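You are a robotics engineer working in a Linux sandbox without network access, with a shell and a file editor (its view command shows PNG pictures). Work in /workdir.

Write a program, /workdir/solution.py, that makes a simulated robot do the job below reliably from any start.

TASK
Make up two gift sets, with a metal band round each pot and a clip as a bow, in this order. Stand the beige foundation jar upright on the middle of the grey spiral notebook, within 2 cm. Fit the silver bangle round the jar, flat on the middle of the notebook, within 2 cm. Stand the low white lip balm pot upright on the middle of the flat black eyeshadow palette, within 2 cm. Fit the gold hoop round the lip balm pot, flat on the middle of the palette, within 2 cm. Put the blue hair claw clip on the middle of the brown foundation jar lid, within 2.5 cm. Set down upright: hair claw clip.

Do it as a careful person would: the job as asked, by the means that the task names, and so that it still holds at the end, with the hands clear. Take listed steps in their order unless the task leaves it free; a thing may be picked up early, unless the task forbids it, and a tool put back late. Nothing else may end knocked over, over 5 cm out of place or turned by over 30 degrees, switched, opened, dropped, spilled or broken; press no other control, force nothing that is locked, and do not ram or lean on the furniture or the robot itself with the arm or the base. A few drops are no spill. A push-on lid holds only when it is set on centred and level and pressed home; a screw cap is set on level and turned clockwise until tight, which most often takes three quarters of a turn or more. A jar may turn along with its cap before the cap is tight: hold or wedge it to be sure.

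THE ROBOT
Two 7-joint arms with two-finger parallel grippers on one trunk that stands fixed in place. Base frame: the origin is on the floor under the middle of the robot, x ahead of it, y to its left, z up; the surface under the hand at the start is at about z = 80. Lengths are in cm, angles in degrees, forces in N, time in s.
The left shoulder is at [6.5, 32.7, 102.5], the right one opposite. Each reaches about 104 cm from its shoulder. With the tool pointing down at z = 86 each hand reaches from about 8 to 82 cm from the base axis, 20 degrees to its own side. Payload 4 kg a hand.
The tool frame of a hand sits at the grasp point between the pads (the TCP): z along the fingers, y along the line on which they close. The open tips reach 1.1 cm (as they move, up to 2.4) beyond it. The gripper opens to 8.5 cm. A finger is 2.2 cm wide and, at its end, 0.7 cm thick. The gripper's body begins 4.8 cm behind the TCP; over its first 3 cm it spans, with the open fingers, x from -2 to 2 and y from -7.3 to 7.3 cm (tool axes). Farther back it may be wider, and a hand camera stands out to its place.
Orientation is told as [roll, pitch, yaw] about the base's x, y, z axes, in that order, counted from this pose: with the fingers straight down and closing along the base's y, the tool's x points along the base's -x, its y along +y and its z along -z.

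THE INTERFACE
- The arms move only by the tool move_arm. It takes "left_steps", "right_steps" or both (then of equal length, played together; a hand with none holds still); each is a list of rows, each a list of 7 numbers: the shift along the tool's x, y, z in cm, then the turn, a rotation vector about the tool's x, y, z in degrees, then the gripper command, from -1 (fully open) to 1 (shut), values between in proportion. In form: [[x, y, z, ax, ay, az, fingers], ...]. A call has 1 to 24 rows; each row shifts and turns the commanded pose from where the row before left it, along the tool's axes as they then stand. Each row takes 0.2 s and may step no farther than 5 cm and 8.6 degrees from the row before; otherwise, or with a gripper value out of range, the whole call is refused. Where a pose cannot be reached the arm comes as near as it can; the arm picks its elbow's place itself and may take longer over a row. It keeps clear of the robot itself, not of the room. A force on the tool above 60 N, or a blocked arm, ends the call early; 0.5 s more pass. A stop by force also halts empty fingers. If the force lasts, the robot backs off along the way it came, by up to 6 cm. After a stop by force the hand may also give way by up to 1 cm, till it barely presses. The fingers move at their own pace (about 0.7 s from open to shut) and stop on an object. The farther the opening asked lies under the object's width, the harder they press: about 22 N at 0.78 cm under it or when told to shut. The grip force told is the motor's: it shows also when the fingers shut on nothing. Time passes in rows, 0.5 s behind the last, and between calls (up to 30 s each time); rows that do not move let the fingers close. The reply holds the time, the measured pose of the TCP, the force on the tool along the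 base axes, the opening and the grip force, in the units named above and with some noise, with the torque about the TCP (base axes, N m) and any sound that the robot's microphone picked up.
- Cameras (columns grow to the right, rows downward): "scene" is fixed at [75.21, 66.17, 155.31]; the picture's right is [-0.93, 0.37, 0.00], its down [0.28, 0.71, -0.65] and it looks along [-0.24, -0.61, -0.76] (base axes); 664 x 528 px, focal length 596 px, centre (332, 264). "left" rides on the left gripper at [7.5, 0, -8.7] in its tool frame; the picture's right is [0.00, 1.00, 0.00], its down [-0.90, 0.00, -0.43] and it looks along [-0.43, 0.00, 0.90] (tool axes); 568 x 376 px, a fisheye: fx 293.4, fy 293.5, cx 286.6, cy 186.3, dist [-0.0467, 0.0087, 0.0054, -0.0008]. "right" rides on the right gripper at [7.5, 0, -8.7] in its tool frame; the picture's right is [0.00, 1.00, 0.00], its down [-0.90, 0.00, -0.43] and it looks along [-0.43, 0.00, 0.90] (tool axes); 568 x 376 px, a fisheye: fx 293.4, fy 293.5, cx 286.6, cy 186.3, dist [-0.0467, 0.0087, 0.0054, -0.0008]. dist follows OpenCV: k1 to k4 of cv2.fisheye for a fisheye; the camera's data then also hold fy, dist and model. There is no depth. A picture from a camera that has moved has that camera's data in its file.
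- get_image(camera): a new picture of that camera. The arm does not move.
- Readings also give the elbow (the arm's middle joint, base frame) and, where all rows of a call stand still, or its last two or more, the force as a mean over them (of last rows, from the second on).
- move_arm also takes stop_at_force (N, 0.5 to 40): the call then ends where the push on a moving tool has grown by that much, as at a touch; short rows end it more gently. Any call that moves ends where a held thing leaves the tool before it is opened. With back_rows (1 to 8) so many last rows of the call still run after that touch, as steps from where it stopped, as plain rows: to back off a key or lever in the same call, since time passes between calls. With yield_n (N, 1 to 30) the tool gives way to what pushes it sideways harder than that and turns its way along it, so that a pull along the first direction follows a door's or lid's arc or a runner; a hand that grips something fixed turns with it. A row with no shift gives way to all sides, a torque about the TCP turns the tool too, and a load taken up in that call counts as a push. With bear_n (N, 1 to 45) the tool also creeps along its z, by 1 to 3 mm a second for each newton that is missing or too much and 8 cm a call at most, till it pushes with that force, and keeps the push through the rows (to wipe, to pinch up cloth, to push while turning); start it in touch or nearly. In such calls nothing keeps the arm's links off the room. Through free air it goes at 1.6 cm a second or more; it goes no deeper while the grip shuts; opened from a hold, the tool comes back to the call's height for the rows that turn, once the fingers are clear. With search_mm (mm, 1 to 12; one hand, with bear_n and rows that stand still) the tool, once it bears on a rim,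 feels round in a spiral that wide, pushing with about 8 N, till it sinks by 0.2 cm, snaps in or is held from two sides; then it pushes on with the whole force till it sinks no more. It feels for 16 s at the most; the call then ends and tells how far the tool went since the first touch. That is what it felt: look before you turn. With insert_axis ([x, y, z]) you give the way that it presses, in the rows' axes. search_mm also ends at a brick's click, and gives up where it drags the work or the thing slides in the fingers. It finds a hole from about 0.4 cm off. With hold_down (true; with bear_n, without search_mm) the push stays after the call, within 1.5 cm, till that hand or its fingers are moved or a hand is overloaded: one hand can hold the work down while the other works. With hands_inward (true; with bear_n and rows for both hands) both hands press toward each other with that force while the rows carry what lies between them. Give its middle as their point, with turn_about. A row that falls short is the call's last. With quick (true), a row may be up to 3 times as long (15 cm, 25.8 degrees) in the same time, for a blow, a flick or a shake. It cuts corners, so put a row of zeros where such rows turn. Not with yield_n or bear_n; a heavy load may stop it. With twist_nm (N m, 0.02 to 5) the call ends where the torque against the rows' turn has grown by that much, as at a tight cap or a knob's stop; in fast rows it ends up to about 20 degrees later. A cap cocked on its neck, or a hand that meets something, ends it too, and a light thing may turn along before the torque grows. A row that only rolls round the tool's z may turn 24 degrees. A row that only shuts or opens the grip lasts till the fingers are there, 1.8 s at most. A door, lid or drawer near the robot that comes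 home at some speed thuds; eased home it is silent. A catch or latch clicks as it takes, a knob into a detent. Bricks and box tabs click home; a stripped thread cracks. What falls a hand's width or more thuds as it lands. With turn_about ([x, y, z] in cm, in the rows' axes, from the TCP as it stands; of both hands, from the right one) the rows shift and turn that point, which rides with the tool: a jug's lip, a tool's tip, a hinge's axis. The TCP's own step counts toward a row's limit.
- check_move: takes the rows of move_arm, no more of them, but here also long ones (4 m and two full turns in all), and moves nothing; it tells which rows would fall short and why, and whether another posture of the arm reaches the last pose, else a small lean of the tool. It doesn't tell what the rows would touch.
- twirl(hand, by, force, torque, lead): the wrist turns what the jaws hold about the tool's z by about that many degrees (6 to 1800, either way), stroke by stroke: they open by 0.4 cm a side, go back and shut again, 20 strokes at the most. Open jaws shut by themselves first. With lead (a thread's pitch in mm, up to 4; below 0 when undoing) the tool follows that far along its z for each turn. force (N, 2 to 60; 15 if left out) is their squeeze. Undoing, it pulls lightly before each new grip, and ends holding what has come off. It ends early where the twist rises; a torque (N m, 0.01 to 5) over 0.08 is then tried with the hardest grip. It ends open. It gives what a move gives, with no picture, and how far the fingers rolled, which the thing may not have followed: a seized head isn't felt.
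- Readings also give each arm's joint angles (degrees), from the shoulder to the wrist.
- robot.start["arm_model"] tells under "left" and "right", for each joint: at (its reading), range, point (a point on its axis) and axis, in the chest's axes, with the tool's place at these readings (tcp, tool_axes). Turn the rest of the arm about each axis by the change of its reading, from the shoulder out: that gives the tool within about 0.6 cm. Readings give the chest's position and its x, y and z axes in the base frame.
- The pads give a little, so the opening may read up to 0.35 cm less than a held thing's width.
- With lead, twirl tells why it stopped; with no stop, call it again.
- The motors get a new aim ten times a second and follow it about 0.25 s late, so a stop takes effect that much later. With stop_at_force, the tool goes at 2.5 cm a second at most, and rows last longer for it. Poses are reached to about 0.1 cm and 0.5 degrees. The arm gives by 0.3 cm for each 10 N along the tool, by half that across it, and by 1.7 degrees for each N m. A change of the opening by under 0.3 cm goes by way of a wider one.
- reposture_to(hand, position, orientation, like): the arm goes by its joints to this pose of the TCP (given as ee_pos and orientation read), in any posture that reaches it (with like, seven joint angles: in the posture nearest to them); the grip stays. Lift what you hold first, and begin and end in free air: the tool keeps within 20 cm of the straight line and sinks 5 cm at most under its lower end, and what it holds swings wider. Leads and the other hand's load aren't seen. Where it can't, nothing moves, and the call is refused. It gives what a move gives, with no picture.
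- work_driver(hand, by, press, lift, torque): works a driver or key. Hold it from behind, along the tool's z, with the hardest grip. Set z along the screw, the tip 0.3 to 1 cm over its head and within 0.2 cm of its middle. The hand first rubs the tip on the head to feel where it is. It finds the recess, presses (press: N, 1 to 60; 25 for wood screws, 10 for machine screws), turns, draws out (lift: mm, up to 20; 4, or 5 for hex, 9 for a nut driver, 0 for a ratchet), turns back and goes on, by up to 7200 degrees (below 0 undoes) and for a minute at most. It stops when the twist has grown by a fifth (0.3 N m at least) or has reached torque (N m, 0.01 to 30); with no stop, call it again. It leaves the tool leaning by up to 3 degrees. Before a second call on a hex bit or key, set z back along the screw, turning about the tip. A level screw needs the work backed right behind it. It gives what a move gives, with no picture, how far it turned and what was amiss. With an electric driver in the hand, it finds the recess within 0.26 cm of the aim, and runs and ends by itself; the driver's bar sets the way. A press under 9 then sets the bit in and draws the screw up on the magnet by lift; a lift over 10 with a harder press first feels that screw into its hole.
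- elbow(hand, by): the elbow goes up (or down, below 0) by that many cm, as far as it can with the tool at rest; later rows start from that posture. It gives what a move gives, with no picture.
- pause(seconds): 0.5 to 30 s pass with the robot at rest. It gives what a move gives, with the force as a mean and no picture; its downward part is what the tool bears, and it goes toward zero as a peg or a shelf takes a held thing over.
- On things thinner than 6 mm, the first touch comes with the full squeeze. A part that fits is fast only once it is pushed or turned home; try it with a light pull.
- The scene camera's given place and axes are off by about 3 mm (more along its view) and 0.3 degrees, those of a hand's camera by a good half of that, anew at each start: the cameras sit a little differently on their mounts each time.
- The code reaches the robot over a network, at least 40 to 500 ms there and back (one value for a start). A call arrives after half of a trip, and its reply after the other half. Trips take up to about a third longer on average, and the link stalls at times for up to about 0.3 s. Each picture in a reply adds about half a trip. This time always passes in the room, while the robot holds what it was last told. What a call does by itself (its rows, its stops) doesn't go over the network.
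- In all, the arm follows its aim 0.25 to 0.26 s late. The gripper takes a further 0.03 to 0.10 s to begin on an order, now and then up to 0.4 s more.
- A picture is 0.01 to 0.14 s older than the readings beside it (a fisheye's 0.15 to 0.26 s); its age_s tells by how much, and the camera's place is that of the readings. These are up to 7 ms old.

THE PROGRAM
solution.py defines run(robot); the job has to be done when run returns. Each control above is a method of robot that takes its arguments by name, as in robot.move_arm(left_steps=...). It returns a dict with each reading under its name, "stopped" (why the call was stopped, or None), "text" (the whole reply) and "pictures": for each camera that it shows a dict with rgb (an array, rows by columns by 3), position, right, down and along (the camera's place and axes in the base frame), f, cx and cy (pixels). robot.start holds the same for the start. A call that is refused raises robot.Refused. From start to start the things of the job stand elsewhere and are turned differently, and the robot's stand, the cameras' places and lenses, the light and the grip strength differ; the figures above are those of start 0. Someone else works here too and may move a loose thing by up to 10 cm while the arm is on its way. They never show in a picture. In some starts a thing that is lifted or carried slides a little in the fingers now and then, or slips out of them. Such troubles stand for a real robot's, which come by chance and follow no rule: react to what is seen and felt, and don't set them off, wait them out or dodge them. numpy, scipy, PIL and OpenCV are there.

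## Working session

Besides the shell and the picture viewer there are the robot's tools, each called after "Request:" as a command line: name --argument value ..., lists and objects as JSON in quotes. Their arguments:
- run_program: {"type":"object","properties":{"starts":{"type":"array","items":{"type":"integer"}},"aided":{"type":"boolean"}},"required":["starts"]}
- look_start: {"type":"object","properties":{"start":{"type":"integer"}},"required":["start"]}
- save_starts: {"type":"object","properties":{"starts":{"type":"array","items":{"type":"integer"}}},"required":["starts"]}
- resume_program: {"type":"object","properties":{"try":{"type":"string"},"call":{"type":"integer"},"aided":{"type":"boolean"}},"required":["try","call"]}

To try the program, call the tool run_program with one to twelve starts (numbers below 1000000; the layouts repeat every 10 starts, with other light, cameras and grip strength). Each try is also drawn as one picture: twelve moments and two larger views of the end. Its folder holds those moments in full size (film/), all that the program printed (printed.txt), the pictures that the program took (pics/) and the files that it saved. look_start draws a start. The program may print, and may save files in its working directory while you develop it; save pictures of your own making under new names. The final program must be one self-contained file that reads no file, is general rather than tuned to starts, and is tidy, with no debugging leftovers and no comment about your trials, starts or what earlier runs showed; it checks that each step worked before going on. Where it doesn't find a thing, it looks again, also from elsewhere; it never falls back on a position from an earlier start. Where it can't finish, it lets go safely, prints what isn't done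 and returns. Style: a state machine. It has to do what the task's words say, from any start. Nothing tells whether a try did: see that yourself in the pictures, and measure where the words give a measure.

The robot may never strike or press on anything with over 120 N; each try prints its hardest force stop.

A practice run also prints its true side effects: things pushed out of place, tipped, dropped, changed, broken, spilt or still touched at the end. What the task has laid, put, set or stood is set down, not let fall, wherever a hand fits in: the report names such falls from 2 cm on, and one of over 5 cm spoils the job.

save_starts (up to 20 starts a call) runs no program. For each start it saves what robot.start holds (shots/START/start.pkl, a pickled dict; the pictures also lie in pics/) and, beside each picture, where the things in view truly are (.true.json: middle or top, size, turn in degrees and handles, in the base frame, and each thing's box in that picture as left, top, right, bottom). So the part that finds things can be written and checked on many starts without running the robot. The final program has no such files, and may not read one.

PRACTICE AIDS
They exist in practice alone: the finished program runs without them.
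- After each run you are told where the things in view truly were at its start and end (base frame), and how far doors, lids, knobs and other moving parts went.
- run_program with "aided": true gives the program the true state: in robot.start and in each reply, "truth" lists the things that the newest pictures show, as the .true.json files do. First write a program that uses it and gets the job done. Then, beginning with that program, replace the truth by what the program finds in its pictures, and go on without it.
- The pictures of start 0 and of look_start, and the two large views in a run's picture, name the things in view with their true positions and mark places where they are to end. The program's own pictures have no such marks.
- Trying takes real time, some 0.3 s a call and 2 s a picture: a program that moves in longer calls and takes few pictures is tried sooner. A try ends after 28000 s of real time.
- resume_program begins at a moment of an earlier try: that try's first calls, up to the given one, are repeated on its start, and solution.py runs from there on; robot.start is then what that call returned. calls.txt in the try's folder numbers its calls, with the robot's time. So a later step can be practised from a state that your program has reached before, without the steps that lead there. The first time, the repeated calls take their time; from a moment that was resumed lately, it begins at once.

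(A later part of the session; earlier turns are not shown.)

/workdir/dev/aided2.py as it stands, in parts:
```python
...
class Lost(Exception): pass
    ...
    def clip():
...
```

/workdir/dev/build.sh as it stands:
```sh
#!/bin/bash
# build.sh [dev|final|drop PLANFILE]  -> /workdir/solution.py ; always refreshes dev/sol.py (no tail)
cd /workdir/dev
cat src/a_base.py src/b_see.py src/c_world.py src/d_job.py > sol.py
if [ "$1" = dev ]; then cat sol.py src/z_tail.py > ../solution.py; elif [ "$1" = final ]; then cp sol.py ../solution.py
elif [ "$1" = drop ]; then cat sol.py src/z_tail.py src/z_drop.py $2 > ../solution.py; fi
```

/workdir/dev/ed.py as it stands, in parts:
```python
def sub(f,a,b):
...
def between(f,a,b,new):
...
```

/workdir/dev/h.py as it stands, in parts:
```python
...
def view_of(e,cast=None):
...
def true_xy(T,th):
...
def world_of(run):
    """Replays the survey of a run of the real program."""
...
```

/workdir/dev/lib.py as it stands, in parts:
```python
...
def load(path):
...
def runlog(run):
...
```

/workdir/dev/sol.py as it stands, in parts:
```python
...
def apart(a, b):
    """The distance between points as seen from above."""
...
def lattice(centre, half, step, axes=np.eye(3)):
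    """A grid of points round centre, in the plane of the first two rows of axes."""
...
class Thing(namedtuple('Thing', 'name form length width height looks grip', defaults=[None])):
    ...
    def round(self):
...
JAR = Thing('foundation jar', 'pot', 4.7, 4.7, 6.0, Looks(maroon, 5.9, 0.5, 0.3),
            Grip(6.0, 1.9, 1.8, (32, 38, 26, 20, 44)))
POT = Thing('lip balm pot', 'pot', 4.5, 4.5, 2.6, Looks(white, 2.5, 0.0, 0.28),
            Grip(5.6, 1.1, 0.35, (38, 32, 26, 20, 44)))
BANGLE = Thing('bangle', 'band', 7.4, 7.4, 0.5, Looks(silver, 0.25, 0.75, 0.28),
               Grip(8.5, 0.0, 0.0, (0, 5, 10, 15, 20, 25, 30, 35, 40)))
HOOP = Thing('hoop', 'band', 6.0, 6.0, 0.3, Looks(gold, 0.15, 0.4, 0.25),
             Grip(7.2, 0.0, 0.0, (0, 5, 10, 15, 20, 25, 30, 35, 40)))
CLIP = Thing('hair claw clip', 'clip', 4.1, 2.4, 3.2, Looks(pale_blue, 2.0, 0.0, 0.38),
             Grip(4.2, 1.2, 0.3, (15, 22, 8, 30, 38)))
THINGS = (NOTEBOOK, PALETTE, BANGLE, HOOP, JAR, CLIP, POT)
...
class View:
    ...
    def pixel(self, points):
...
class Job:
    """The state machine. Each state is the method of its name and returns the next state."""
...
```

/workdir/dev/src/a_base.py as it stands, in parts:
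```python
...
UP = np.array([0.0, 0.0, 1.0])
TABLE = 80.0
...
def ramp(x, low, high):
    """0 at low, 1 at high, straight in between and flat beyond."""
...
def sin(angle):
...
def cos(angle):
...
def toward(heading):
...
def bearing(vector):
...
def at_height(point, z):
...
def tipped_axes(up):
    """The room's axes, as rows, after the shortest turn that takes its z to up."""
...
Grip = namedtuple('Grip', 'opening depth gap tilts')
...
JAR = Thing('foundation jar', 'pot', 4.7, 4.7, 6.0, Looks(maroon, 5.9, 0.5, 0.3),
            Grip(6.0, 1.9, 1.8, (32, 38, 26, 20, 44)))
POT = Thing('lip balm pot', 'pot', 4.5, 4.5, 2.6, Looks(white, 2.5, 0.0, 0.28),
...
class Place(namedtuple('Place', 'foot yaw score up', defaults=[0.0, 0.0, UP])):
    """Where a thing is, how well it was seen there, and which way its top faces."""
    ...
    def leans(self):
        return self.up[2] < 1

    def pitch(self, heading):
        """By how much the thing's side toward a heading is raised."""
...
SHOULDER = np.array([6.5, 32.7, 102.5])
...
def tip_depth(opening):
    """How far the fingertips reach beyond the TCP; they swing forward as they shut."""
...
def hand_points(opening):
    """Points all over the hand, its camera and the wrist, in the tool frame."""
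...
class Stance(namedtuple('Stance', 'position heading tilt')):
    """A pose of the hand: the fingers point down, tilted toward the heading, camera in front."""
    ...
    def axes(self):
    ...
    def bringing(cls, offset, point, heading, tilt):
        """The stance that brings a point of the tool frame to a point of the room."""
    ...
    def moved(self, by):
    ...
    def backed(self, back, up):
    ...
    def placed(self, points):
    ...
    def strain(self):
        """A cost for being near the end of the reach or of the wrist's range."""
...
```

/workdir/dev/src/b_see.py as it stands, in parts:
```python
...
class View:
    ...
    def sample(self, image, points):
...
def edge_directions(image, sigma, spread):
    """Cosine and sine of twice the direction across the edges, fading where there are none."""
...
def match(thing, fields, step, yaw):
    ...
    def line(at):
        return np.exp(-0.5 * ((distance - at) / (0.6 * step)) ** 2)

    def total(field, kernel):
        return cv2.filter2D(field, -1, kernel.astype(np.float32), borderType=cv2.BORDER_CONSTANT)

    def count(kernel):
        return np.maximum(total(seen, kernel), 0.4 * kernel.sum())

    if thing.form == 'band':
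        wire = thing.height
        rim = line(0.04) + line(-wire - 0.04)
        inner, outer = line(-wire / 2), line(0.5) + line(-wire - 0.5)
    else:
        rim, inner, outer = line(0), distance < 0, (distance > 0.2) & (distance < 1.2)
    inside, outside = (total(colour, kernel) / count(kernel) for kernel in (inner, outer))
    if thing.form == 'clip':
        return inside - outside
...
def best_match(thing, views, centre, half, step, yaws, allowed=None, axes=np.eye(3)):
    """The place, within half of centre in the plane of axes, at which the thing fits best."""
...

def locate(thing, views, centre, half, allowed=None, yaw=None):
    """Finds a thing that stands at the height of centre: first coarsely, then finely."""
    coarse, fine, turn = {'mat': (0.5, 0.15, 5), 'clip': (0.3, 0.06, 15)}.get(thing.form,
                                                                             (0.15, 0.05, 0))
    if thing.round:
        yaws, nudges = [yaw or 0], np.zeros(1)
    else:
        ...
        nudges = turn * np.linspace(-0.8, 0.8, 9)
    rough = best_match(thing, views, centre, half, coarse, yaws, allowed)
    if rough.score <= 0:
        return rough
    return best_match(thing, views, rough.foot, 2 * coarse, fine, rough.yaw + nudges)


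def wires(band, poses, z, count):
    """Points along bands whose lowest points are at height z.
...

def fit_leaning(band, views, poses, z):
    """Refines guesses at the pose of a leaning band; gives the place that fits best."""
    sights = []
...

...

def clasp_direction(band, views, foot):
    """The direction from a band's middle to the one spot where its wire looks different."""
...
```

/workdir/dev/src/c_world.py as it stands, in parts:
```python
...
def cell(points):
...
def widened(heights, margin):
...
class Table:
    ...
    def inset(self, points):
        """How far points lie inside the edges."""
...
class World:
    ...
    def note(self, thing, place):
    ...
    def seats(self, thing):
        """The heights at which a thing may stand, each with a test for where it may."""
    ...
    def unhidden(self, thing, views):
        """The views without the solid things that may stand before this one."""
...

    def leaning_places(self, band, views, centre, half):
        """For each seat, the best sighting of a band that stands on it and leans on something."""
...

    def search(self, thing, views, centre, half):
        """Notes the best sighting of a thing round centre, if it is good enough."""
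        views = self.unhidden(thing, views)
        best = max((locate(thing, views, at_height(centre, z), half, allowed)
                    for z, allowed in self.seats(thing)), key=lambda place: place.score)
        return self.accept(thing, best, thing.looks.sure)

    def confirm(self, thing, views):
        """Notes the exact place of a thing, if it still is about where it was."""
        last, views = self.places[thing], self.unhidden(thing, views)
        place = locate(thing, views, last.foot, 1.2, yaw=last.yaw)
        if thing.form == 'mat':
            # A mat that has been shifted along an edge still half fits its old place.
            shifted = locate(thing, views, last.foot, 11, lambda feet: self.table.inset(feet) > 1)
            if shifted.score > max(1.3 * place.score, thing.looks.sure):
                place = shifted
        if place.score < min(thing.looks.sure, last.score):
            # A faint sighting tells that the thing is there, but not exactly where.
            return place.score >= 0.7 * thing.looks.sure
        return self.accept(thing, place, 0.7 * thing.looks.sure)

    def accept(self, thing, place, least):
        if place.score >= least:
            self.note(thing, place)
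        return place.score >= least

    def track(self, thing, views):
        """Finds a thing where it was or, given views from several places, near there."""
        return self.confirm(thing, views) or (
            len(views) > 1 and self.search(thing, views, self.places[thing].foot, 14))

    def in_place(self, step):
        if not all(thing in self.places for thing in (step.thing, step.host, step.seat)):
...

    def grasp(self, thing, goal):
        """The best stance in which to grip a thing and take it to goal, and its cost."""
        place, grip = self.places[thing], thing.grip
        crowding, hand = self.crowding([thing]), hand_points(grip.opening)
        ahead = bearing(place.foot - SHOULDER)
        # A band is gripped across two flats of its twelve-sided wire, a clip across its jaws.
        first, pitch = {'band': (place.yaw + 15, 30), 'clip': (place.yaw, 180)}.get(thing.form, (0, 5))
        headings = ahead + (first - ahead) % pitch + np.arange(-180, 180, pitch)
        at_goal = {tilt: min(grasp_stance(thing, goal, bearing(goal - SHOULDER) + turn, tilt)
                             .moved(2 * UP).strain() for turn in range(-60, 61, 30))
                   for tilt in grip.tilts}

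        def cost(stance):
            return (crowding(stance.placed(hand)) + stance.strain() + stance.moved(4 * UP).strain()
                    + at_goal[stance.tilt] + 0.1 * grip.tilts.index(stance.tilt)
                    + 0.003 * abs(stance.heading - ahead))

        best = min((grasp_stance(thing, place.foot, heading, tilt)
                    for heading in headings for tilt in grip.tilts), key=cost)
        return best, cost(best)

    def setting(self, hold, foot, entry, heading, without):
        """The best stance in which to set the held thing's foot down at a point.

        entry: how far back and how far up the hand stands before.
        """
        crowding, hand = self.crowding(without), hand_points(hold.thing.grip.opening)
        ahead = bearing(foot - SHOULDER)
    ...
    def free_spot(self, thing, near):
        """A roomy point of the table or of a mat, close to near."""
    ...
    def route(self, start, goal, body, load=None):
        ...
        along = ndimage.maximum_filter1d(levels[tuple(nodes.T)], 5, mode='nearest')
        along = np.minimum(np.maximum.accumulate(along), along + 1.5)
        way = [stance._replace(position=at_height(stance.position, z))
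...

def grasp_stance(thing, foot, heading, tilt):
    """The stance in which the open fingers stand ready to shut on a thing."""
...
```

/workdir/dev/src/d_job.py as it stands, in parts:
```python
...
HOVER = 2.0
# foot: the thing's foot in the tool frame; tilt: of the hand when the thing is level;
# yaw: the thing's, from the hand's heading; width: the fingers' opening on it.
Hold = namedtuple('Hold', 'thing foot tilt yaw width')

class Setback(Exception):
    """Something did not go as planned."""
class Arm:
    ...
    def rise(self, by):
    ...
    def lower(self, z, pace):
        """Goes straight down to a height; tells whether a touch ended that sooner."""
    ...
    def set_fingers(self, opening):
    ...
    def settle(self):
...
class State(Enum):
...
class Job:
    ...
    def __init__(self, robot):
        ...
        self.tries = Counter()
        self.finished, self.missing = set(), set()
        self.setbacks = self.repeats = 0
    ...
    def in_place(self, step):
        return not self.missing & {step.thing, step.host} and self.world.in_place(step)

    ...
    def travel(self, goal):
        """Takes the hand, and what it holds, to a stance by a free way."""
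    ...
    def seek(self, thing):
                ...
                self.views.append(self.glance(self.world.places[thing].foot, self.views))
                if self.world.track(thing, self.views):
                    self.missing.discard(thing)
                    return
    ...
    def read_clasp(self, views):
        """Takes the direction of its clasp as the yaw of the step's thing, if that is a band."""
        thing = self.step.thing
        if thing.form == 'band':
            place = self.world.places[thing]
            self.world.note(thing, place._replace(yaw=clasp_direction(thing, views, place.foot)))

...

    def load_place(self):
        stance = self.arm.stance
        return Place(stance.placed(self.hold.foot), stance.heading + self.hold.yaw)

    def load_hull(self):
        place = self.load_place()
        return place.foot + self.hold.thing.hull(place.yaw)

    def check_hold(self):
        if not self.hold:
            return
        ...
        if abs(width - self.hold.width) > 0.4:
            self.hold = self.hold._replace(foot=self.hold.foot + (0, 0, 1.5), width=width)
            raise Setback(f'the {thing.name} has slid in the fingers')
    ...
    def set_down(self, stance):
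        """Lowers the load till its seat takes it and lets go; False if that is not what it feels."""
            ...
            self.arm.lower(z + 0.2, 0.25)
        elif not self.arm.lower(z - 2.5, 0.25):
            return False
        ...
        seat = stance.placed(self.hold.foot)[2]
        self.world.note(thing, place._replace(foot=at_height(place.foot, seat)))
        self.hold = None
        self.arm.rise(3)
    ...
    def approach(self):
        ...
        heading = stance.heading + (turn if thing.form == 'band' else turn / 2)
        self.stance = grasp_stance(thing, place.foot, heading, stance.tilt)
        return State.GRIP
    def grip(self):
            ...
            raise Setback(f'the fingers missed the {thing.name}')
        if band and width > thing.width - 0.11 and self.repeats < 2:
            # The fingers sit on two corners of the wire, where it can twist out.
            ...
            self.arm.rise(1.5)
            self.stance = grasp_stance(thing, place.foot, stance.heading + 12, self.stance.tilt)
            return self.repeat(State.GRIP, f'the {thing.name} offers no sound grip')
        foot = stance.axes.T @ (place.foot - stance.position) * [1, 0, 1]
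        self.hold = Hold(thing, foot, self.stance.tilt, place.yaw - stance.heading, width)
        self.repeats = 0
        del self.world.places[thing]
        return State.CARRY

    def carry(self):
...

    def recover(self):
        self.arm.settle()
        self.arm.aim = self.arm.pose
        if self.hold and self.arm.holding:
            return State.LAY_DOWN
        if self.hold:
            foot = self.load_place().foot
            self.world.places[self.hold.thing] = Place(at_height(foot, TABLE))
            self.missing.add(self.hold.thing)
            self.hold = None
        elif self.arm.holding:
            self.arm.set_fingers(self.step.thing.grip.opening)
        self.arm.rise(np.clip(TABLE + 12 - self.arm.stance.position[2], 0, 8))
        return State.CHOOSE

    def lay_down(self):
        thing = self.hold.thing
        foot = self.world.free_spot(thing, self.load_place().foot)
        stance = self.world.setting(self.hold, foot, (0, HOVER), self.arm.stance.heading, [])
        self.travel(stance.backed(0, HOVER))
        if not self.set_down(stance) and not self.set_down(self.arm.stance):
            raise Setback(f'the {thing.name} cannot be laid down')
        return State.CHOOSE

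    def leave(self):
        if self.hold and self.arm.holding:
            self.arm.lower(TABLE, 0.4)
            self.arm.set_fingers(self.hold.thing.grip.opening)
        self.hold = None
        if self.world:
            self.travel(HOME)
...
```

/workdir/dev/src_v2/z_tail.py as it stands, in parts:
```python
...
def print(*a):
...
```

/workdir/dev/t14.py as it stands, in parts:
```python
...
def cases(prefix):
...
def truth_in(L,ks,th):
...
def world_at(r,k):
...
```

```bash
cd /workdir/dev; cat > t15.py <<'E'
from t14 import *
ims=[]
for r,ks in (('013_start41',[19,20]),('013_start43',[16,17]),('013_start42',[16,17]),('013_start45',[16,17]),('013_start46',[39,40]),('013_start47',[16,17])):
    L=runlog(r); th=HOOP if ks[0]==39 else BANGLE; t=truth_in(L,ks,th)
    for k in ks:
        v=view_of(L[k]); p=v.pixel(np.array(t['centre'])).astype(int); rgb=np.asarray(load(L[k]['file'])['rgb'])
        c=cv2.getRectSubPix(rgb,(150,150),(float(p[0]),float(p[1]))); ims.append(cv2.resize(c,None,fx=2,fy=2,interpolation=cv2.INTER_CUBIC))
Image.fromarray(np.vstack([np.hstack(ims[i:i+4]) for i in (0,4,8)])).save('/workdir/v/a.png')
E
python t15.py
```

```text
(no output)
```

View /workdir/v/a.png

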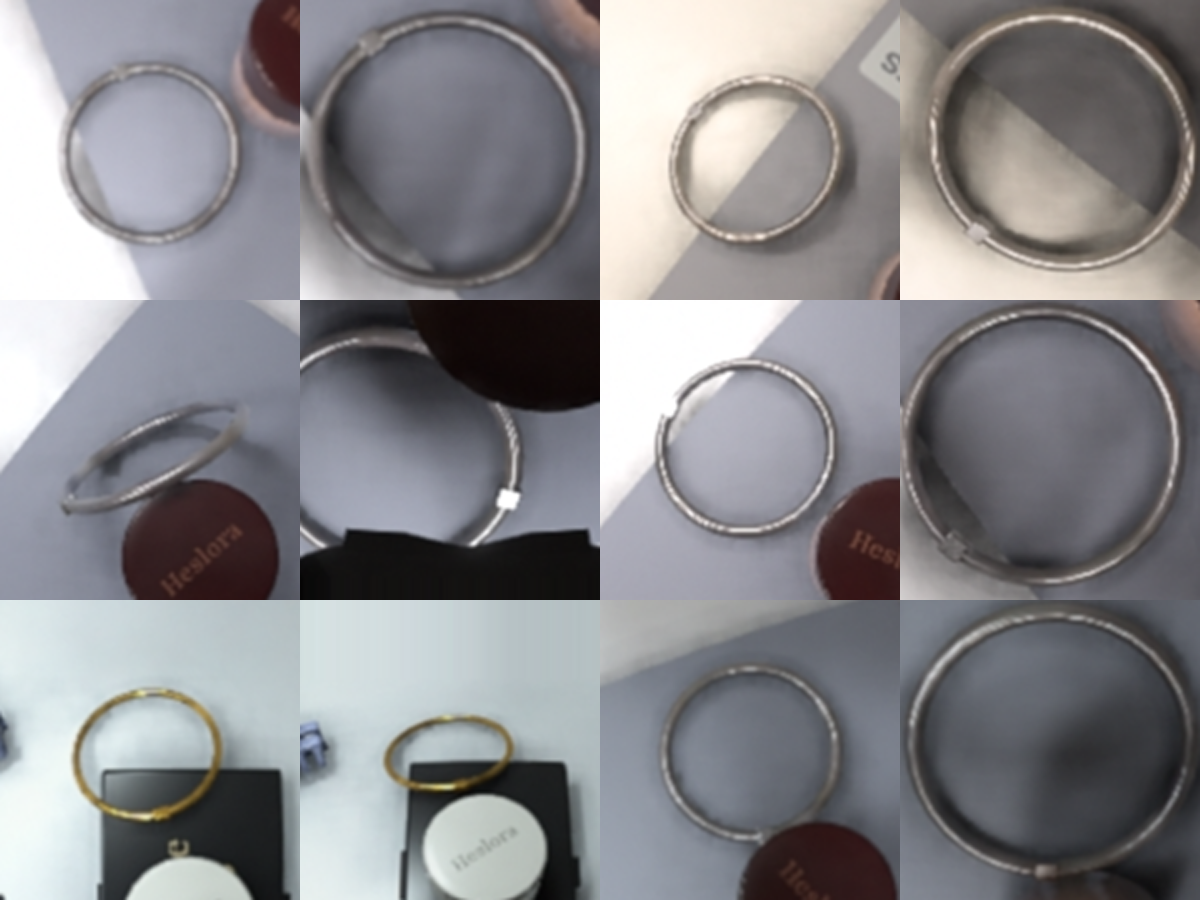

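```bash
cd /workdir/dev; cp -r src src_v3; cat > e20.py <<'E'
from ed import *
# ---- base
sub('a_base.py',"Grip(6.0, 1.9, 1.8, (32, 38, 26, 20, 44))","Grip(6.0, 1.5, 2.9, (32, 38, 26, 20, 44))")
sub('a_base.py',"return self.up[2] < 1\n","return self.up[2] < cos(7)\n")
# ---- seeing
sub('b_see.py','''def locate(thing, views, centre, half, allowed=None, yaw=None):''','''def locate(thing, views, centre, half, allowed=None, yaw=None, up=UP):''')
sub('b_see.py','''    rough = best_match(thing, views, centre, half, coarse, yaws, allowed)
    if rough.score <= 0:
        return rough
    return best_match(thing, views, rough.foot, 2 * coarse, fine, rough.yaw + nudges)
''','''    axes = tipped_axes(up)
    place = best_match(thing, views, centre, half, coarse, yaws, allowed, axes)
    if place.score > 0:
        place = best_match(thing, views, place.foot, 2 * coarse, fine, place.yaw + nudges, None, axes)
    return place._replace(up=up)
''')
between('b_see.py','def fit_leaning(','def clasp_direction','''def normals(points):
    """The directions that the tops of bands face, from points along their wires."""
    quarter = points.shape[-2] // 4
    a, b, c, d = np.moveaxis(points[..., ::quarter, :], -2, 0)
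    up = np.cross(a - c, b - d)
    return up / np.linalg.norm(up, axis=-1, keepdims=True)


def fit_leaning(band, views, poses, z):
    """Refines guesses at the pose of a leaning band; gives the place that fits best."""
    sights = []
    for view in views:
        spread = 0.27 * view.focal[0] / np.linalg.norm(view.origin - [*poses[0, :2], z])
        sights.append(np.dstack([*edge_directions(view.rgb, 1.0, spread), view.clear]))

    def score(points):
        agreement = seen = 0
        for view, sight in zip(views, sights):
            straight, slanted, clear = np.moveaxis(view.sample(sight, points), -1, 0)
            pixels, rays = view.pixel(points), view.origin - points.mean(1)
            twice = 2 * bearing(np.roll(pixels, 1, 1) - np.roll(pixels, -1, 1))
            # Seen edge-on, a band would fit any straight line.
            facing = abs((normals(points) * rays).sum(1)) / np.linalg.norm(rays, axis=1)
            clear = clear * ramp(facing, 0.1, 0.4)[:, None]
            agreement += ((straight * cos(twice) - slanted * sin(twice)) * clear).mean(1)
            seen += clear.mean(1)
        return agreement / np.maximum(seen, 0.6 * len(views))

    chance = np.random.default_rng(0)
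    for spread in (0.3, 0.2, 0.12, 0.07, 0.04, 0.0):
        parts = np.array_split(poses, len(poses) // 20000 + 1)
        scores = np.concatenate([score(wires(band, part, z, 32)) for part in parts])
        best = poses[np.argsort(-scores)[:100]]
        jitter = chance.normal(0, spread, (3000, 4)) * (1, 1, 0.3, 0.3)
        poses = np.vstack([best, np.resize(best, jitter.shape) + jitter])
    points = wires(band, best[:1], z, 4)[0].astype(float)
    up = normals(points)
    return locate(band, views, points.mean(0) - band.looks.face * up, 0.15, up=up)


''')
# ---- world
between('c_world.py','    def search(self, thing','    def confirm','''    def search(self, thing, views, centre, half, leaning=False):
        """Notes the best sighting of a thing round centre, if it is good enough."""
        views = self.unhidden(thing, views)
        places = [locate(thing, views, at_height(centre, z), half, allowed)
                  for z, allowed in self.seats(thing)]
        if leaning:
            places += [place for place in self.leaning_places(thing, views, centre, half)
                       if place.leans]
        best = max(places, key=lambda place: place.score * (0.95 if place.leans else 1))
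        return self.accept(thing, best, thing.looks.sure * (0.8 if leaning else 1))

''')
sub('c_world.py',"place = locate(thing, views, last.foot, 1.2, yaw=last.yaw)","place = locate(thing, views, last.foot, 1.2, yaw=last.yaw, up=last.up)")
between('c_world.py','    def track(','    def in_place','''    def track(self, thing, views, lost=False):
        """Finds a thing where it was or, given views from three sides, near there."""
        if not lost and self.confirm(thing, views):
            return True
        return len(views) > 2 and self.search(thing, views, self.places[thing].foot, 14,
                                              leaning=thing.form == 'band')

''')
between('c_world.py','    def grasp(self','    def setting','''    def grasp(self, thing, goal):
        """The best stance in which to grip a thing and take it to goal, and its cost."""
        place, grip = self.places[thing], thing.grip
        crowding, hand = self.crowding([thing]), hand_points(grip.opening)
        ahead = bearing(place.foot - SHOULDER)
        # A band is gripped across two flats of its twelve-sided wire, a clip across its jaws.
        first, every = {'band': (place.yaw + 15, 30), 'clip': (place.yaw, 180)}.get(thing.form, (0, 5))
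        if place.leans:
            prices = {(heading, tilt): 0.02 * abs(tilt - place.pitch(heading) - 15)
                      + 30 * max(abs(place.up @ toward(heading + 90)) - 0.1, 0)
                      for heading in ahead + np.arange(-180, 180, 5) for tilt in range(-20, 61, 10)}
        else:
            at_goal = {tilt: 0.1 * rank + min(
                grasp_stance(thing, Place(goal), bearing(goal - SHOULDER) + turn, tilt)
                .moved(2 * UP).strain() for turn in range(-60, 61, 30))
                for rank, tilt in enumerate(grip.tilts)}
            prices = {(heading, tilt): at_goal[tilt] for tilt in grip.tilts
                      for heading in ahead + (first - ahead) % every + np.arange(-180, 180, every)}

        def cost(stance):
            return (crowding(stance.placed(hand)) + stance.strain() + stance.moved(4 * UP).strain()
                    + prices[stance[1:]] + 0.003 * abs(stance.heading - ahead))

        best = min((grasp_stance(thing, place, *attitude) for attitude in prices), key=cost)
        return best, cost(best)

''')
sub('c_world.py','along + 1.5)','along + 2.2)')
between('c_world.py','def grasp_stance','    if thing.form',"""def grasp_stance(thing, place, heading, tilt):
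    \"\"\"The stance in which the open fingers stand ready to shut on a thing.\"\"\"
    foot, grip, tip = place.foot, thing.grip, tip_depth(thing.width)
    if place.leans:
        return Stance.bringing(np.array([0, 0, tip_depth(grip.opening)]), foot, heading, tilt)
""")
# ---- job
sub('d_job.py','''# yaw: the thing's, from the hand's heading; width: the fingers' opening on it.
Hold = namedtuple('Hold', 'thing foot tilt yaw width')''','''# yaw: the thing's, from the hand's heading; width: the fingers' opening on it;
# sag: how far it may have slid down.
Hold = namedtuple('Hold', 'thing foot tilt yaw width sag', defaults=[0.0])''')
sub('d_job.py',"self.finished, self.missing = set(), set()","self.finished, self.missing, self.fallen = set(), set(), set()")
sub('d_job.py',"return not self.missing & {step.thing, step.host} and self.world.in_place(step)","return (step.thing not in self.fallen and not self.missing & {step.thing, step.host}\n                and self.world.in_place(step))")
sub('d_job.py',"if self.world.track(thing, self.views):\n                    self.missing","if self.world.track(thing, self.views, lost=thing in self.missing):\n                    self.missing")
sub('d_job.py','''        thing = self.step.thing
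        if thing.form == 'band':
            place = self.world.places[thing]
''','''        thing = self.step.thing
        place = self.world.places[thing]
        if thing.form == 'band' and not place.leans:
''')
between('d_job.py','    def load_place','    def check_hold','''    def load_place(self):
        stance = self.arm.stance
        up = -stance._replace(tilt=stance.tilt - self.hold.tilt).axes[:, 2]
        return Place(stance.placed(self.hold.foot), stance.heading + self.hold.yaw, up=up)

    def load_hull(self):
        hull = self.load_place().hull(self.hold.thing)
        return np.vstack([hull, hull - self.hold.sag * UP])

''')
sub('d_job.py',"self.hold._replace(foot=self.hold.foot + (0, 0, 1.5), width=width)","self.hold._replace(width=width)")
sub('d_job.py',"elif not self.arm.lower(z - 2.5, 0.25):","elif not self.arm.lower(z - 2, 0.25):")
sub('d_job.py',"self.world.note(thing, place._replace(foot=at_height(place.foot, seat)))\n","self.world.note(thing, Place(at_height(place.foot, seat), place.yaw))\n        self.fallen.discard(thing)\n")
sub('d_job.py',"self.stance = grasp_stance(thing, place.foot, heading, stance.tilt)","self.stance = grasp_stance(thing, place, heading, stance.tilt)")
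sub('d_job.py',"if band and width > thing.width - 0.11 and self.repeats < 2:","if band and not place.leans and width > thing.width - 0.11 and self.repeats < 2:")
sub('d_job.py',"grasp_stance(thing, place.foot, stance.heading + 12,","grasp_stance(thing, place, stance.heading + 12,")
sub('d_job.py','''        self.hold = Hold(thing, foot, self.stance.tilt, place.yaw - stance.heading, width)
        self.repeats = 0
        del self.world.places[thing]
        return State.CARRY
''','''        tilt = self.stance.tilt - place.pitch(stance.heading)
        self.hold = Hold(thing, foot, tilt, place.yaw - stance.heading, width)
        self.repeats = 0
        del self.world.places[thing]
        return State.LAY_DOWN if place.leans else State.CARRY
''')
between('d_job.py','    def recover(self):','    def leave','''    def recover(self):
        self.arm.settle()
        self.arm.aim = self.arm.pose
        if self.hold and self.arm.holding:
            self.hold = self.hold._replace(sag=0.0 if self.hold.thing.form == 'band' else 2.0)
            return State.LAY_DOWN
        if self.hold:
            self.world.places[self.hold.thing] = Place(at_height(self.load_place().foot, TABLE))
            self.fallen.add(self.hold.thing)
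            self.hold = None
        elif self.arm.holding:
            self.arm.set_fingers(self.step.thing.grip.opening)
        if self.step and self.step not in self.finished:
            self.missing.add(self.step.thing)
        self.arm.rise(np.clip(TABLE + 12 - self.arm.stance.position[2], 0, 8))
        return State.CHOOSE

    def lay_down(self):
        thing, level = self.hold.thing, self.hold._replace(tilt=np.clip(self.hold.tilt, -10, 45))
        foot = self.world.free_spot(thing, self.load_place().foot)
        foot += thing.radius * sin(abs(level.tilt - self.hold.tilt)) * UP
        entry = (0, HOVER + self.hold.sag)
        stance = self.world.setting(level, foot, entry, self.arm.stance.heading, [])
        self.travel(stance.backed(*entry))
        if not self.set_down(stance) and not self.set_down(self.arm.stance):
            raise Setback(f'the {thing.name} cannot be laid down')
        self.missing.add(thing)
        return State.CHOOSE

''')
E
python e20.py && ./build.sh && python t14.py 013 && grep -n "grasp_stance" t12.py t13.py; cat t12.py
```

```text
40 [36, 37, 38] hoop true tilt 38 | flat 0.47 [-1.0, 0.3, -0.2] | lean 0.54 [-0.3, -0.2, -0.0] tilt 37 9s
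41 [19, 20, 21] bangle true tilt 0 | flat 0.30 [-2.0, 13.4, 0.5] | lean 0.32 [-0.2, 0.1, -0.4] tilt 11 7s
41 [31, 32, 33] hoop true tilt 0 | flat 0.50 [-0.2, 0.4, -0.0] | lean 0.49 [-0.3, 0.4, 0.2] tilt 5 10s
41 [34, 35, 36] hoop true tilt 22 | flat 0.39 [0.7, 0.2, -1.1] | lean 0.71 [-0.1, 0.3, -0.2] tilt 19 8s
42 [16, 17, 18] bangle true tilt 61 | flat 0.14 [-7.2, 12.0, -4.2] | lean 0.14 [0.6, 11.7, -1.3] tilt 49 7s
42 [21, 22, 23] bangle true tilt 0 | flat 0.32 [-0.2, 0.0, 0.0] | lean 0.32 [-0.2, -0.0, 0.1] tilt 0 7s
42 [35, 36, 37] hoop true tilt 0 | flat 0.46 [-0.2, 0.2, -0.0] | lean 0.07 [-7.3, 2.7, 3.0] tilt 75 9s
42 [37, 38, 39] hoop true tilt 16 | flat 0.27 [0.1, -0.1, -0.8] | lean 0.47 [-0.2, 0.4, 0.0] tilt 17 9s
43 [16, 17, 18] bangle true tilt 16 | flat 0.32 [-0.2, -0.2, -1.0] | lean 0.25 [0.2, 0.0, -1.0] tilt 0 8s
43 [33, 34, 35] hoop true tilt 0 | flat 0.45 [-0.3, 0.3, -0.0] | lean 0.45 [-0.3, 0.3, -0.0] tilt 0 9s
43 [35, 36] hoop true tilt 0 | flat 0.46 [-0.2, 0.4, -0.0] | lean 0.45 [-0.2, 0.4, -0.0] tilt 0 9s
44 [29, 30, 31] hoop true tilt 12 | flat 0.39 [-0.1, 0.1, -1.0] | lean 0.50 [-0.2, -0.0, -0.2] tilt 17 10s
45 [16, 17, 18] bangle true tilt 0 | flat 0.27 [0.4, 0.2, 0.0] | lean 0.28 [0.3, 0.3, -0.5] tilt 10 8s
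45 [34, 35, 36] hoop true tilt 16 | flat 0.38 [0.2, -0.3, -0.8] | lean 0.51 [0.1, 0.1, 0.1] tilt 18 9s
45 [38, 39, 40] hoop true tilt 0 | flat 0.63 [0.1, -0.0, -0.0] | lean 0.65 [0.0, 0.1, 0.1] tilt 3 9s
46 [16, 17, 18] bangle true tilt 58 | flat 0.16 [-12.1, 10.2, -4.2] | lean 0.32 [0.0, -0.1, 0.2] tilt 61 8s
46 [39, 40, 41] hoop true tilt 20 | flat 0.35 [0.0, -0.1, -1.0] | lean 0.48 [0.1, -0.1, 0.0] tilt 21 9s
46 [42, 43, 44] hoop true tilt 0 | flat 0.55 [0.1, -0.1, -0.0] | lean 0.55 [-0.0, -0.1, 0.3] tilt 8 9s
47 [16, 17, 18] bangle true tilt 0 | flat 0.35 [-0.2, -0.1, 0.0] | lean 0.37 [8.9, 15.8, -0.1] tilt 15 8s
47 [33, 34, 35] hoop true tilt 0 | flat 0.55 [-0.1, 0.2, -0.0] | lean 0.54 [-0.1, 0.3, -0.0] tilt 0 11s
47 [35, 36, 37] hoop true tilt 15 | flat 0.41 [0.2, -0.1, -0.8] | lean 0.57 [-0.1, 0.2, 0.1] tilt 17 10s
from h import *
import pickle,os
def world_full(r):
    f='/tmp/wf_%s.pkl'%r
    L,V,W,mk=world_of(r); T=L[7]['truth']
    for th in THINGS:
        c=at_height(true_xy(T,th),80); W.note(th,locate(th,V,c,1.5))
    for th in (BANGLE,HOOP): W.places[th]=W.places[th]._replace(yaw=T[tname(th)]['yaw'])
    return W
ax=np.array([[-1,1,0],[-1,-1,0],[0,0,2**.5]])/2**.5
ims=[]
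for r in sys.argv[1:]:
    W=world_full(r); c=W.table.point(32,16); P=lattice(c,(22,34),0.08,ax); hh=W.heights()[cell(P)]
    im=np.ascontiguousarray(cv2.applyColorMap(np.clip(np.sqrt((hh-80)/14)*255,0,255).astype(np.uint8),cv2.COLORMAP_TURBO)[...,::-1]); im[W.table.inset(P)<0]//=2
    px=lambda p:(int((p-c)@ax[1]/0.08+P.shape[1]/2),int((p-c)@ax[0]/0.08+P.shape[0]/2))
    for k,step in enumerate(STEPS):
        th,host,seat=step[:3]; pl=W.places[th]; t0=time.time()
        st,cost=W.grasp(th,W.top(host)); hold=Hold(th,st.axes.T@(pl.foot-st.position),st.tilt,pl.yaw-st.heading,th.width)
        del W.places[th]; foot=at_height(W.top(host),W.top(seat)[2]); above=W.top(host)[2]-foot[2]+2.0
        entry=(5.5 if th is CLIP else 0,above); goal=W.setting(hold,foot,entry,st.heading,[host])
        start=st; body=np.vstack([hand_points(th.width),(pl.foot+th.hull(pl.yaw)-st.position)@st.axes])
        g=goal.backed(*entry)
        way=W.route(start,g,body,th); F=np.array([s.placed(hold.foot) for s in way])
        for f,s in zip(F,way): cv2.circle(im,px(f),2+int(f[2]-81),[(255,255,255),(200,200,200),(255,0,255),(255,255,0),(0,255,255)][k],1)
        print(r[-2:],th.name[:12],'h%.0f t%.0f c%.1f -> h%.0f'%(st.heading,st.tilt,cost,goal.heading),'strain %.1f'%g.strain(),'min inset %.1f h%.0f'%(W.table.inset(F).min(),way[W.table.inset(F).argmin()].heading),'z',''.join('%x'%min(15,int(round(z-80))) for z in F[:,2]),'%.1fs'%(time.time()-t0))
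        W.note(th,Place(foot,goal.heading+hold.yaw))
    ims.append(im)
Image.fromarray(np.vstack([np.hstack(ims[k:k+2]) for k in range(0,len(ims),2)])).save('/workdir/v/a.png')
```

```bash
cd /workdir/dev; cat > e21.py <<'E'
from ed import *
sub('b_see.py','''def fit_leaning(band, views, poses, z):
    """Refines guesses at the pose of a leaning band; gives the place that fits best."""''','''def fit_band(band, views, poses, z):
    """Refines guesses at the pose of a band that may lean; gives the place that fits best."""''')
sub('b_see.py','''    up = normals(points)
    return locate(band, views, points.mean(0) - band.looks.face * up, 0.15, up=up)
''','''    up = normals(points)
    place = Place(points.mean(0) - band.looks.face * up, 0.0, scores.max(), up)
    return place if place.leans else Place(at_height(place.foot, z), 0.0, place.score)
''')
between('c_world.py','    def leaning_places','    def confirm','''    def search(self, thing, views, centre, half):
        """Notes the best sighting of a thing round centre, if it is good enough."""
        views = self.unhidden(thing, views)
        best = max((locate(thing, views, at_height(centre, z), half, allowed)
                    for z, allowed in self.seats(thing)), key=lambda place: place.score)
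        return self.accept(thing, best, thing.looks.sure)

    def search_band(self, band, views, centre, half):
        """Like search, for a band that may also have come to lean on something."""
        views, heights = self.unhidden(band, views), self.heights([band])
        near, within = widened(heights, 0.8), -widened(-heights, 0.4)
        spots = lattice(centre, half, 0.5).reshape(-1, 3)
        spots = spots[self.table.inset(spots) > 0]
        leans = [sin(slope) * toward(heading)[:2] for slope in range(10, 75, 9)
                 for heading in np.arange(0, 360, 10 / sin(slope))]
        places = [Place(centre)]
        for z, allowed in self.seats(band):
            poses = [(*spot[:2], 0, 0) for spot in spots[allowed(spots)]]
            for lean in leans:
                wire = wires(band, np.array([[0, 0, *lean]]), z, 16)[0]
                wire = wire[np.argsort(wire[:, 2])]
                cells = cell(spots[:, None] + wire)
                touching = near[cells] > wire[:, 2] - 0.6
                rests = (touching[:, 0] & touching[:, 8:].any(1)
                         & (within[cells] < wire[:, 2] + 0.4).all(1))
                poses += [(*spot[:2], *lean) for spot in spots[rests]]
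            if poses:
                places.append(fit_band(band, views, np.array(poses), z))
        best = max(places, key=lambda place: place.score * (0.97 if place.leans else 1))
        return self.accept(band, best, 0.45)

''')
sub('c_world.py','''        return len(views) > 2 and self.search(thing, views, self.places[thing].foot, 14,
                                              leaning=thing.form == 'band')
''','''        search = self.search_band if thing.form == 'band' else self.search
        return len(views) > 2 and search(thing, views, self.places[thing].foot, 14)
''')
E
python e21.py; ./build.sh; cat > t16.py <<'E'
from t14 import *
from multiprocessing import Pool
def one(a):
    r,name,ks,n=a; th=[t for t in THINGS if t.name==name][0]
    L,W,mk=world_at(r,ks[0]); t=truth_in(L,ks,th); V=[mk(k) for k in ks[:n]]; c=np.array(L[ks[0]]['places'][th.name][0])
    got=[]; f=sol.fit_band
    def g(*a): p=f(*a); got.append(p); return p
    sol.fit_band=g; t0=time.time(); ok=W.search_band(th,V,c,14); sol.fit_band=f
    tc=np.array(t['centre']); e=lambda p:np.round(p.foot+p.up*th.looks.face-tc,1).tolist()
    d=lambda p:'%.2f %s t%.0f'%(p.score,e(p),np.degrees(np.arccos(p.up[2])))
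    got.sort(key=lambda p:-p.score*(0.97 if p.leans else 1))
    return '%s %s %s true %d %s | '%(r[-2:],ks[:n],name,min(t['tilt'],180-t['tilt']),'ok' if ok else 'NO')+' | '.join(map(d,got))+' %.0fs'%(time.time()-t0)
if __name__=='__main__':
    A=[(r,th.name,ks,int(sys.argv[2])) for r,th,ks in cases(sys.argv[1]) if th.form=='band' and not(r=='013_start40' and ks[0]!=36)]
    for l in Pool(4).imap(one,A): print(l,flush=True)
E
nproc; python t16.py 013 2
```

```text
2
40 [36, 37] hoop true 38 ok | 0.68 [-0.3, 0.1, -0.2] t32 | 0.65 [-0.5, 0.3, 0.7] t27 | 0.62 [-0.7, 0.4, 0.7] t21 18s
41 [19, 20] bangle true 0 ok | 0.67 [-0.0, 0.5, -0.4] t11 | 0.63 [-0.0, 0.3, 0.0] t0 | 0.22 [-5.4, -4.9, 3.5] t63 16s
41 [31, 32] hoop true 0 ok | 0.68 [-0.2, 0.4, -0.0] t0 | 0.53 [-3.7, -9.2, 1.7] t14 | 0.53 [-3.8, -8.8, 2.3] t17 20s
41 [34, 35] hoop true 22 ok | 0.73 [0.0, 0.3, -0.2] t19 | 0.56 [-8.1, -9.4, 1.2] t17 | 0.55 [-8.3, -10.1, 0.5] t11 20s
42 [16, 17] bangle true 61 NO | 0.30 [0.8, 11.5, -1.7] t46 | 0.29 [0.9, 11.6, -1.5] t19 | 0.29 [0.9, 11.7, -1.7] t23 12s
42 [21, 22] bangle true 0 ok | 0.54 [-0.2, 0.2, 0.0] t0 | 0.27 [-17.4, 4.4, 1.0] t37 | 0.26 [-1.1, 13.5, 1.0] t9 13s
42 [35, 36] hoop true 0 ok | 0.75 [-0.1, 0.1, -0.0] t0 | 0.39 [13.2, 10.6, 3.7] t70 | 0.36 [12.9, 10.4, 4.1] t71 18s
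42 [37, 38] hoop true 16 ok | 0.71 [-0.1, 0.2, -0.0] t17 | 0.60 [-0.4, 0.6, 0.9] t13 | 0.45 [-5.6, 6.8, 2.6] t44 18s
43 [16, 17] bangle true 16 ok | 0.65 [-0.2, 0.2, -1.0] t0 | 0.47 [-0.4, 0.0, 0.0] t0 | 0.32 [8.6, -15.0, 3.5] t62 14s
43 [33, 34] hoop true 0 ok | 0.71 [-0.2, 0.2, -0.0] t0 | 0.43 [7.1, 11.8, 3.6] t63 | 0.42 [7.1, 11.9, 3.9] t61 17s
43 [35, 36] hoop true 0 ok | 0.67 [-0.1, 0.2, -0.0] t0 | 0.53 [7.9, 12.5, 2.6] t25 | 0.51 [8.0, 12.6, 2.4] t29 17s
44 [29, 30] hoop true 12 ok | 0.62 [-0.1, -0.1, -0.3] t15 | 0.54 [-0.5, 0.2, 0.5] t8 | 0.47 [-0.7, 0.2, 0.9] t8 16s
45 [16, 17] bangle true 0 ok | 0.67 [0.0, 0.2, 0.0] t0 | 0.63 [0.1, 0.3, -0.4] t10 | 0.29 [-1.3, 12.2, 1.6] t20 13s
45 [34, 35] hoop true 16 ok | 0.68 [0.3, 0.1, 0.0] t18 | 0.58 [-0.1, 0.6, 1.0] t14 | 0.50 [-0.2, 0.8, 1.2] t12 16s
45 [38, 39] hoop true 0 ok | 0.70 [0.1, 0.1, -0.0] t0 | 0.49 [-7.2, -0.3, 3.8] t56 | 0.49 [-7.0, -0.5, 3.5] t59 15s
46 [16, 17] bangle true 58 ok | 0.48 [0.2, -0.3, -0.1] t58 | 0.32 [10.5, -5.7, -2.6] t27 | 0.29 [-3.2, -3.6, -2.7] t0 13s
46 [39, 40] hoop true 20 ok | 0.62 [0.2, -0.1, -0.0] t21 | 0.52 [-0.2, 0.2, 1.0] t20 | 0.43 [-5.2, 3.9, 1.9] t31 15s
46 [42, 43] hoop true 0 ok | 0.74 [0.0, -0.1, 0.3] t8 | 0.66 [-0.2, 0.2, 1.0] t0 | 0.46 [6.6, 15.4, 2.4] t20 17s
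47 [16, 17] bangle true 0 ok | 0.60 [-0.1, 0.3, 0.0] t0 | 0.32 [9.2, 16.0, -0.2] t14 | 0.30 [-0.7, 0.8, 2.6] t39 13s
47 [33, 34] hoop true 0 ok | 0.66 [-0.2, 0.1, -0.0] t0 | 0.50 [6.9, 14.1, 2.7] t26 | 0.48 [-0.2, 0.1, 1.0] t0 14s
47 [35, 36] hoop true 15 ok | 0.71 [0.1, 0.1, -0.1] t13 | 0.64 [-0.3, 0.5, 1.0] t13 | 0.56 [-0.4, 0.5, 1.3] t12 8s
```

```bash
cd /workdir/dev; cat > e22.py <<'E'
from ed import *
sub('c_world.py','''        return self.accept(band, best, 0.45)
''','''        return best.score > 0.4 and self.accept(
            band, locate(band, views, best.foot, 0.3, up=best.up), 0.7 * band.looks.sure)
''')
E
python e22.py; ./build.sh; python t16.py 013 2 | cut -c1-70 | grep -c ok; python t12.py 012_start30 012_start33 012_start35 012_start38 | grep -E "jar|pot"; cat > t17.py <<'E'
# survey check: every thing found by the whole-table search, with its score and error
from h import *
from multiprocessing import Pool
import os
def one(r):
    L,V,W,mk=world_of(r); T=L[7]['truth']; centre=np.mean([v.origin for v in V],0)+12*toward(W.table.heading); out=[]
    for th in THINGS:
        ok=W.search(th,V[:6] if th.form=='mat' else V,centre,42)
        out.append('%s %.2f e%.1f'%(th.name.split()[-1],W.places[th].score,apart(W.places[th].foot,true_xy(T,th))) if ok else th.name+' NO')
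    return r+' '+' | '.join(out)
if __name__=='__main__':
    for l in Pool(2).imap(one,[os.path.basename(d) for p in sys.argv[1:] for d in sorted(glob.glob('/workdir/runs/%s*'%p))]): print(l,flush=True)
E
python t17.py 012 013
```

```text
20
30 lip balm pot h-80 t38 c1.1 -> h-79 strain 0.0 min inset 1.5 h-63 z 111111113333333 1.7s
33 lip balm pot h-85 t38 c1.1 -> h-86 strain 0.0 min inset 0.9 h-69 z 1111111333333 1.7s
35 lip balm pot h-85 t38 c1.1 -> h-86 strain 0.0 min inset 0.9 h-69 z 1111111333333 1.4s
38 lip balm pot h-90 t38 c1.8 -> h-91 strain 0.0 min inset 1.1 h-74 z 1111111333333 1.4s
012_start30 notebook 0.62 e0.3 | palette 0.49 e0.1 | bangle 0.60 e0.0 | hoop 0.54 e0.1 | jar 0.58 e0.0 | clip 0.68 e0.1 | pot 0.50 e0.0
012_start31 notebook 0.66 e0.4 | palette 0.38 e0.2 | bangle 0.44 e0.2 | hoop 0.36 e0.1 | jar 0.44 e0.0 | clip 0.75 e0.0 | pot 0.51 e0.0
012_start32 notebook 0.64 e0.1 | palette 0.47 e0.4 | bangle 0.65 e0.3 | hoop 0.50 e0.2 | jar 0.55 e0.3 | clip 0.79 e0.4 | pot 0.53 e0.3
012_start33 notebook 0.60 e0.7 | palette 0.43 e0.2 | bangle 0.59 e0.2 | hoop 0.51 e0.1 | jar 0.54 e0.2 | clip 0.79 e0.3 | pot 0.51 e0.2
012_start34 notebook 0.73 e0.2 | palette 0.45 e0.3 | bangle 0.52 e0.2 | hoop 0.48 e0.1 | jar 0.54 e0.1 | clip 0.69 e0.3 | pot 0.44 e0.1
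012_start35 notebook 0.60 e0.3 | palette 0.41 e0.3 | bangle 0.65 e0.2 | hoop 0.51 e0.2 | jar 0.57 e0.2 | clip 0.66 e0.3 | pot 0.50 e0.2
012_start36 notebook 0.64 e0.4 | palette 0.47 e0.0 | bangle 0.61 e0.1 | hoop 0.56 e0.1 | jar 0.61 e0.1 | clip 0.79 e0.1 | pot 0.53 e0.1
012_start37 notebook 0.62 e0.2 | palette 0.49 e0.1 | bangle 0.61 e0.1 | hoop 0.58 e0.0 | jar 0.56 e0.1 | clip 0.79 e0.1 | pot 0.52 e0.0
012_start38 notebook 0.59 e0.5 | palette 0.44 e0.4 | bangle 0.42 e0.5 | hoop 0.46 e0.5 | jar 0.50 e0.4 | clip 0.75 e0.5 | pot 0.51 e0.4
012_start39 notebook 0.76 e0.2 | palette 0.41 e0.1 | bangle 0.63 e0.1 | hoop 0.53 e0.1 | jar 0.58 e0.2 | clip 0.79 e0.2 | pot 0.51 e0.1
013_start40 notebook 0.61 e0.2 | palette 0.45 e0.3 | bangle 0.62 e0.2 | hoop 0.51 e0.2 | jar 0.56 e0.2 | clip 0.71 e0.4 | pot 0.41 e0.2
013_start41 notebook 0.66 e0.5 | palette 0.34 e0.4 | bangle 0.51 e0.4 | hoop 0.35 e0.3 | jar 0.48 e0.3 | clip 0.73 e0.4 | pot 0.47 e0.3
013_start42 notebook 0.62 e0.2 | palette 0.48 e0.3 | bangle 0.54 e0.3 | hoop 0.50 e0.3 | jar 0.47 e0.3 | clip 0.76 e0.5 | pot 0.53 e0.3
013_start43 notebook 0.61 e0.9 | palette 0.41 e0.5 | bangle 0.49 e0.3 | hoop 0.47 e0.3 | jar 0.43 e0.5 | clip 0.72 e0.4 | pot 0.50 e0.4
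013_start44 notebook 0.73 e0.3 | palette 0.46 e0.3 | bangle 0.59 e0.2 | hoop 0.50 e0.2 | jar 0.49 e0.2 | clip 0.77 e0.4 | pot 0.53 e0.2
013_start45 notebook 0.62 e0.1 | palette 0.41 e0.1 | bangle 0.58 e0.1 | hoop 0.53 e0.1 | jar 0.59 e0.1 | clip 0.74 e0.2 | pot 0.46 e0.1
013_start46 notebook 0.57 e0.4 | palette 0.46 e0.0 | bangle 0.65 e0.2 | hoop 0.55 e0.2 | jar 0.60 e0.2 | clip 0.78 e0.1 | pot 0.59 e0.2
013_start47 notebook 0.63 e0.3 | palette 0.49 e0.3 | bangle 0.62 e0.2 | hoop 0.60 e0.3 | jar 0.56 e0.3 | clip 0.80 e0.4 | pot 0.54 e0.3
```

```bash
cd /workdir/dev; python t12.py 012_start30 012_start33 012_start35 012_start38 | grep -E "founda"; cat > plan2.py <<'E'
def PLAN(r):
    return {JAR: [(r.uniform(14, 32), 0)], POT: [(r.uniform(3, 12), 0)],
            BANGLE: [(r.uniform(3, 7), 0), (r.uniform(0.5, 4), 88)], HOOP: [(r.uniform(3, 7), 0), (r.uniform(0.5, 3), 85)],
            CLIP: [(r.uniform(7, 20), 0)]}
Job.MOST_TRIES = 8
E
./build.sh drop plan2.py
```

```text
30 foundation j h-25 t32 c0.1 -> h-9 strain 0.0 min inset 1.2 h-41 z 111111111333333333333333333 2.6s
33 foundation j h-25 t32 c0.1 -> h-70 strain 0.0 min inset 1.2 h-48 z 111111113333333333333333333333 3.1s
35 foundation j h-25 t32 c0.1 -> h-74 strain 0.0 min inset 1.2 h-39 z 111111113333333333333333333 3.5s
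38 foundation j h-25 t32 c0.1 -> h-74 strain 0.0 min inset 0.9 h-39 z 111111111333333333333333333 2.7s
```

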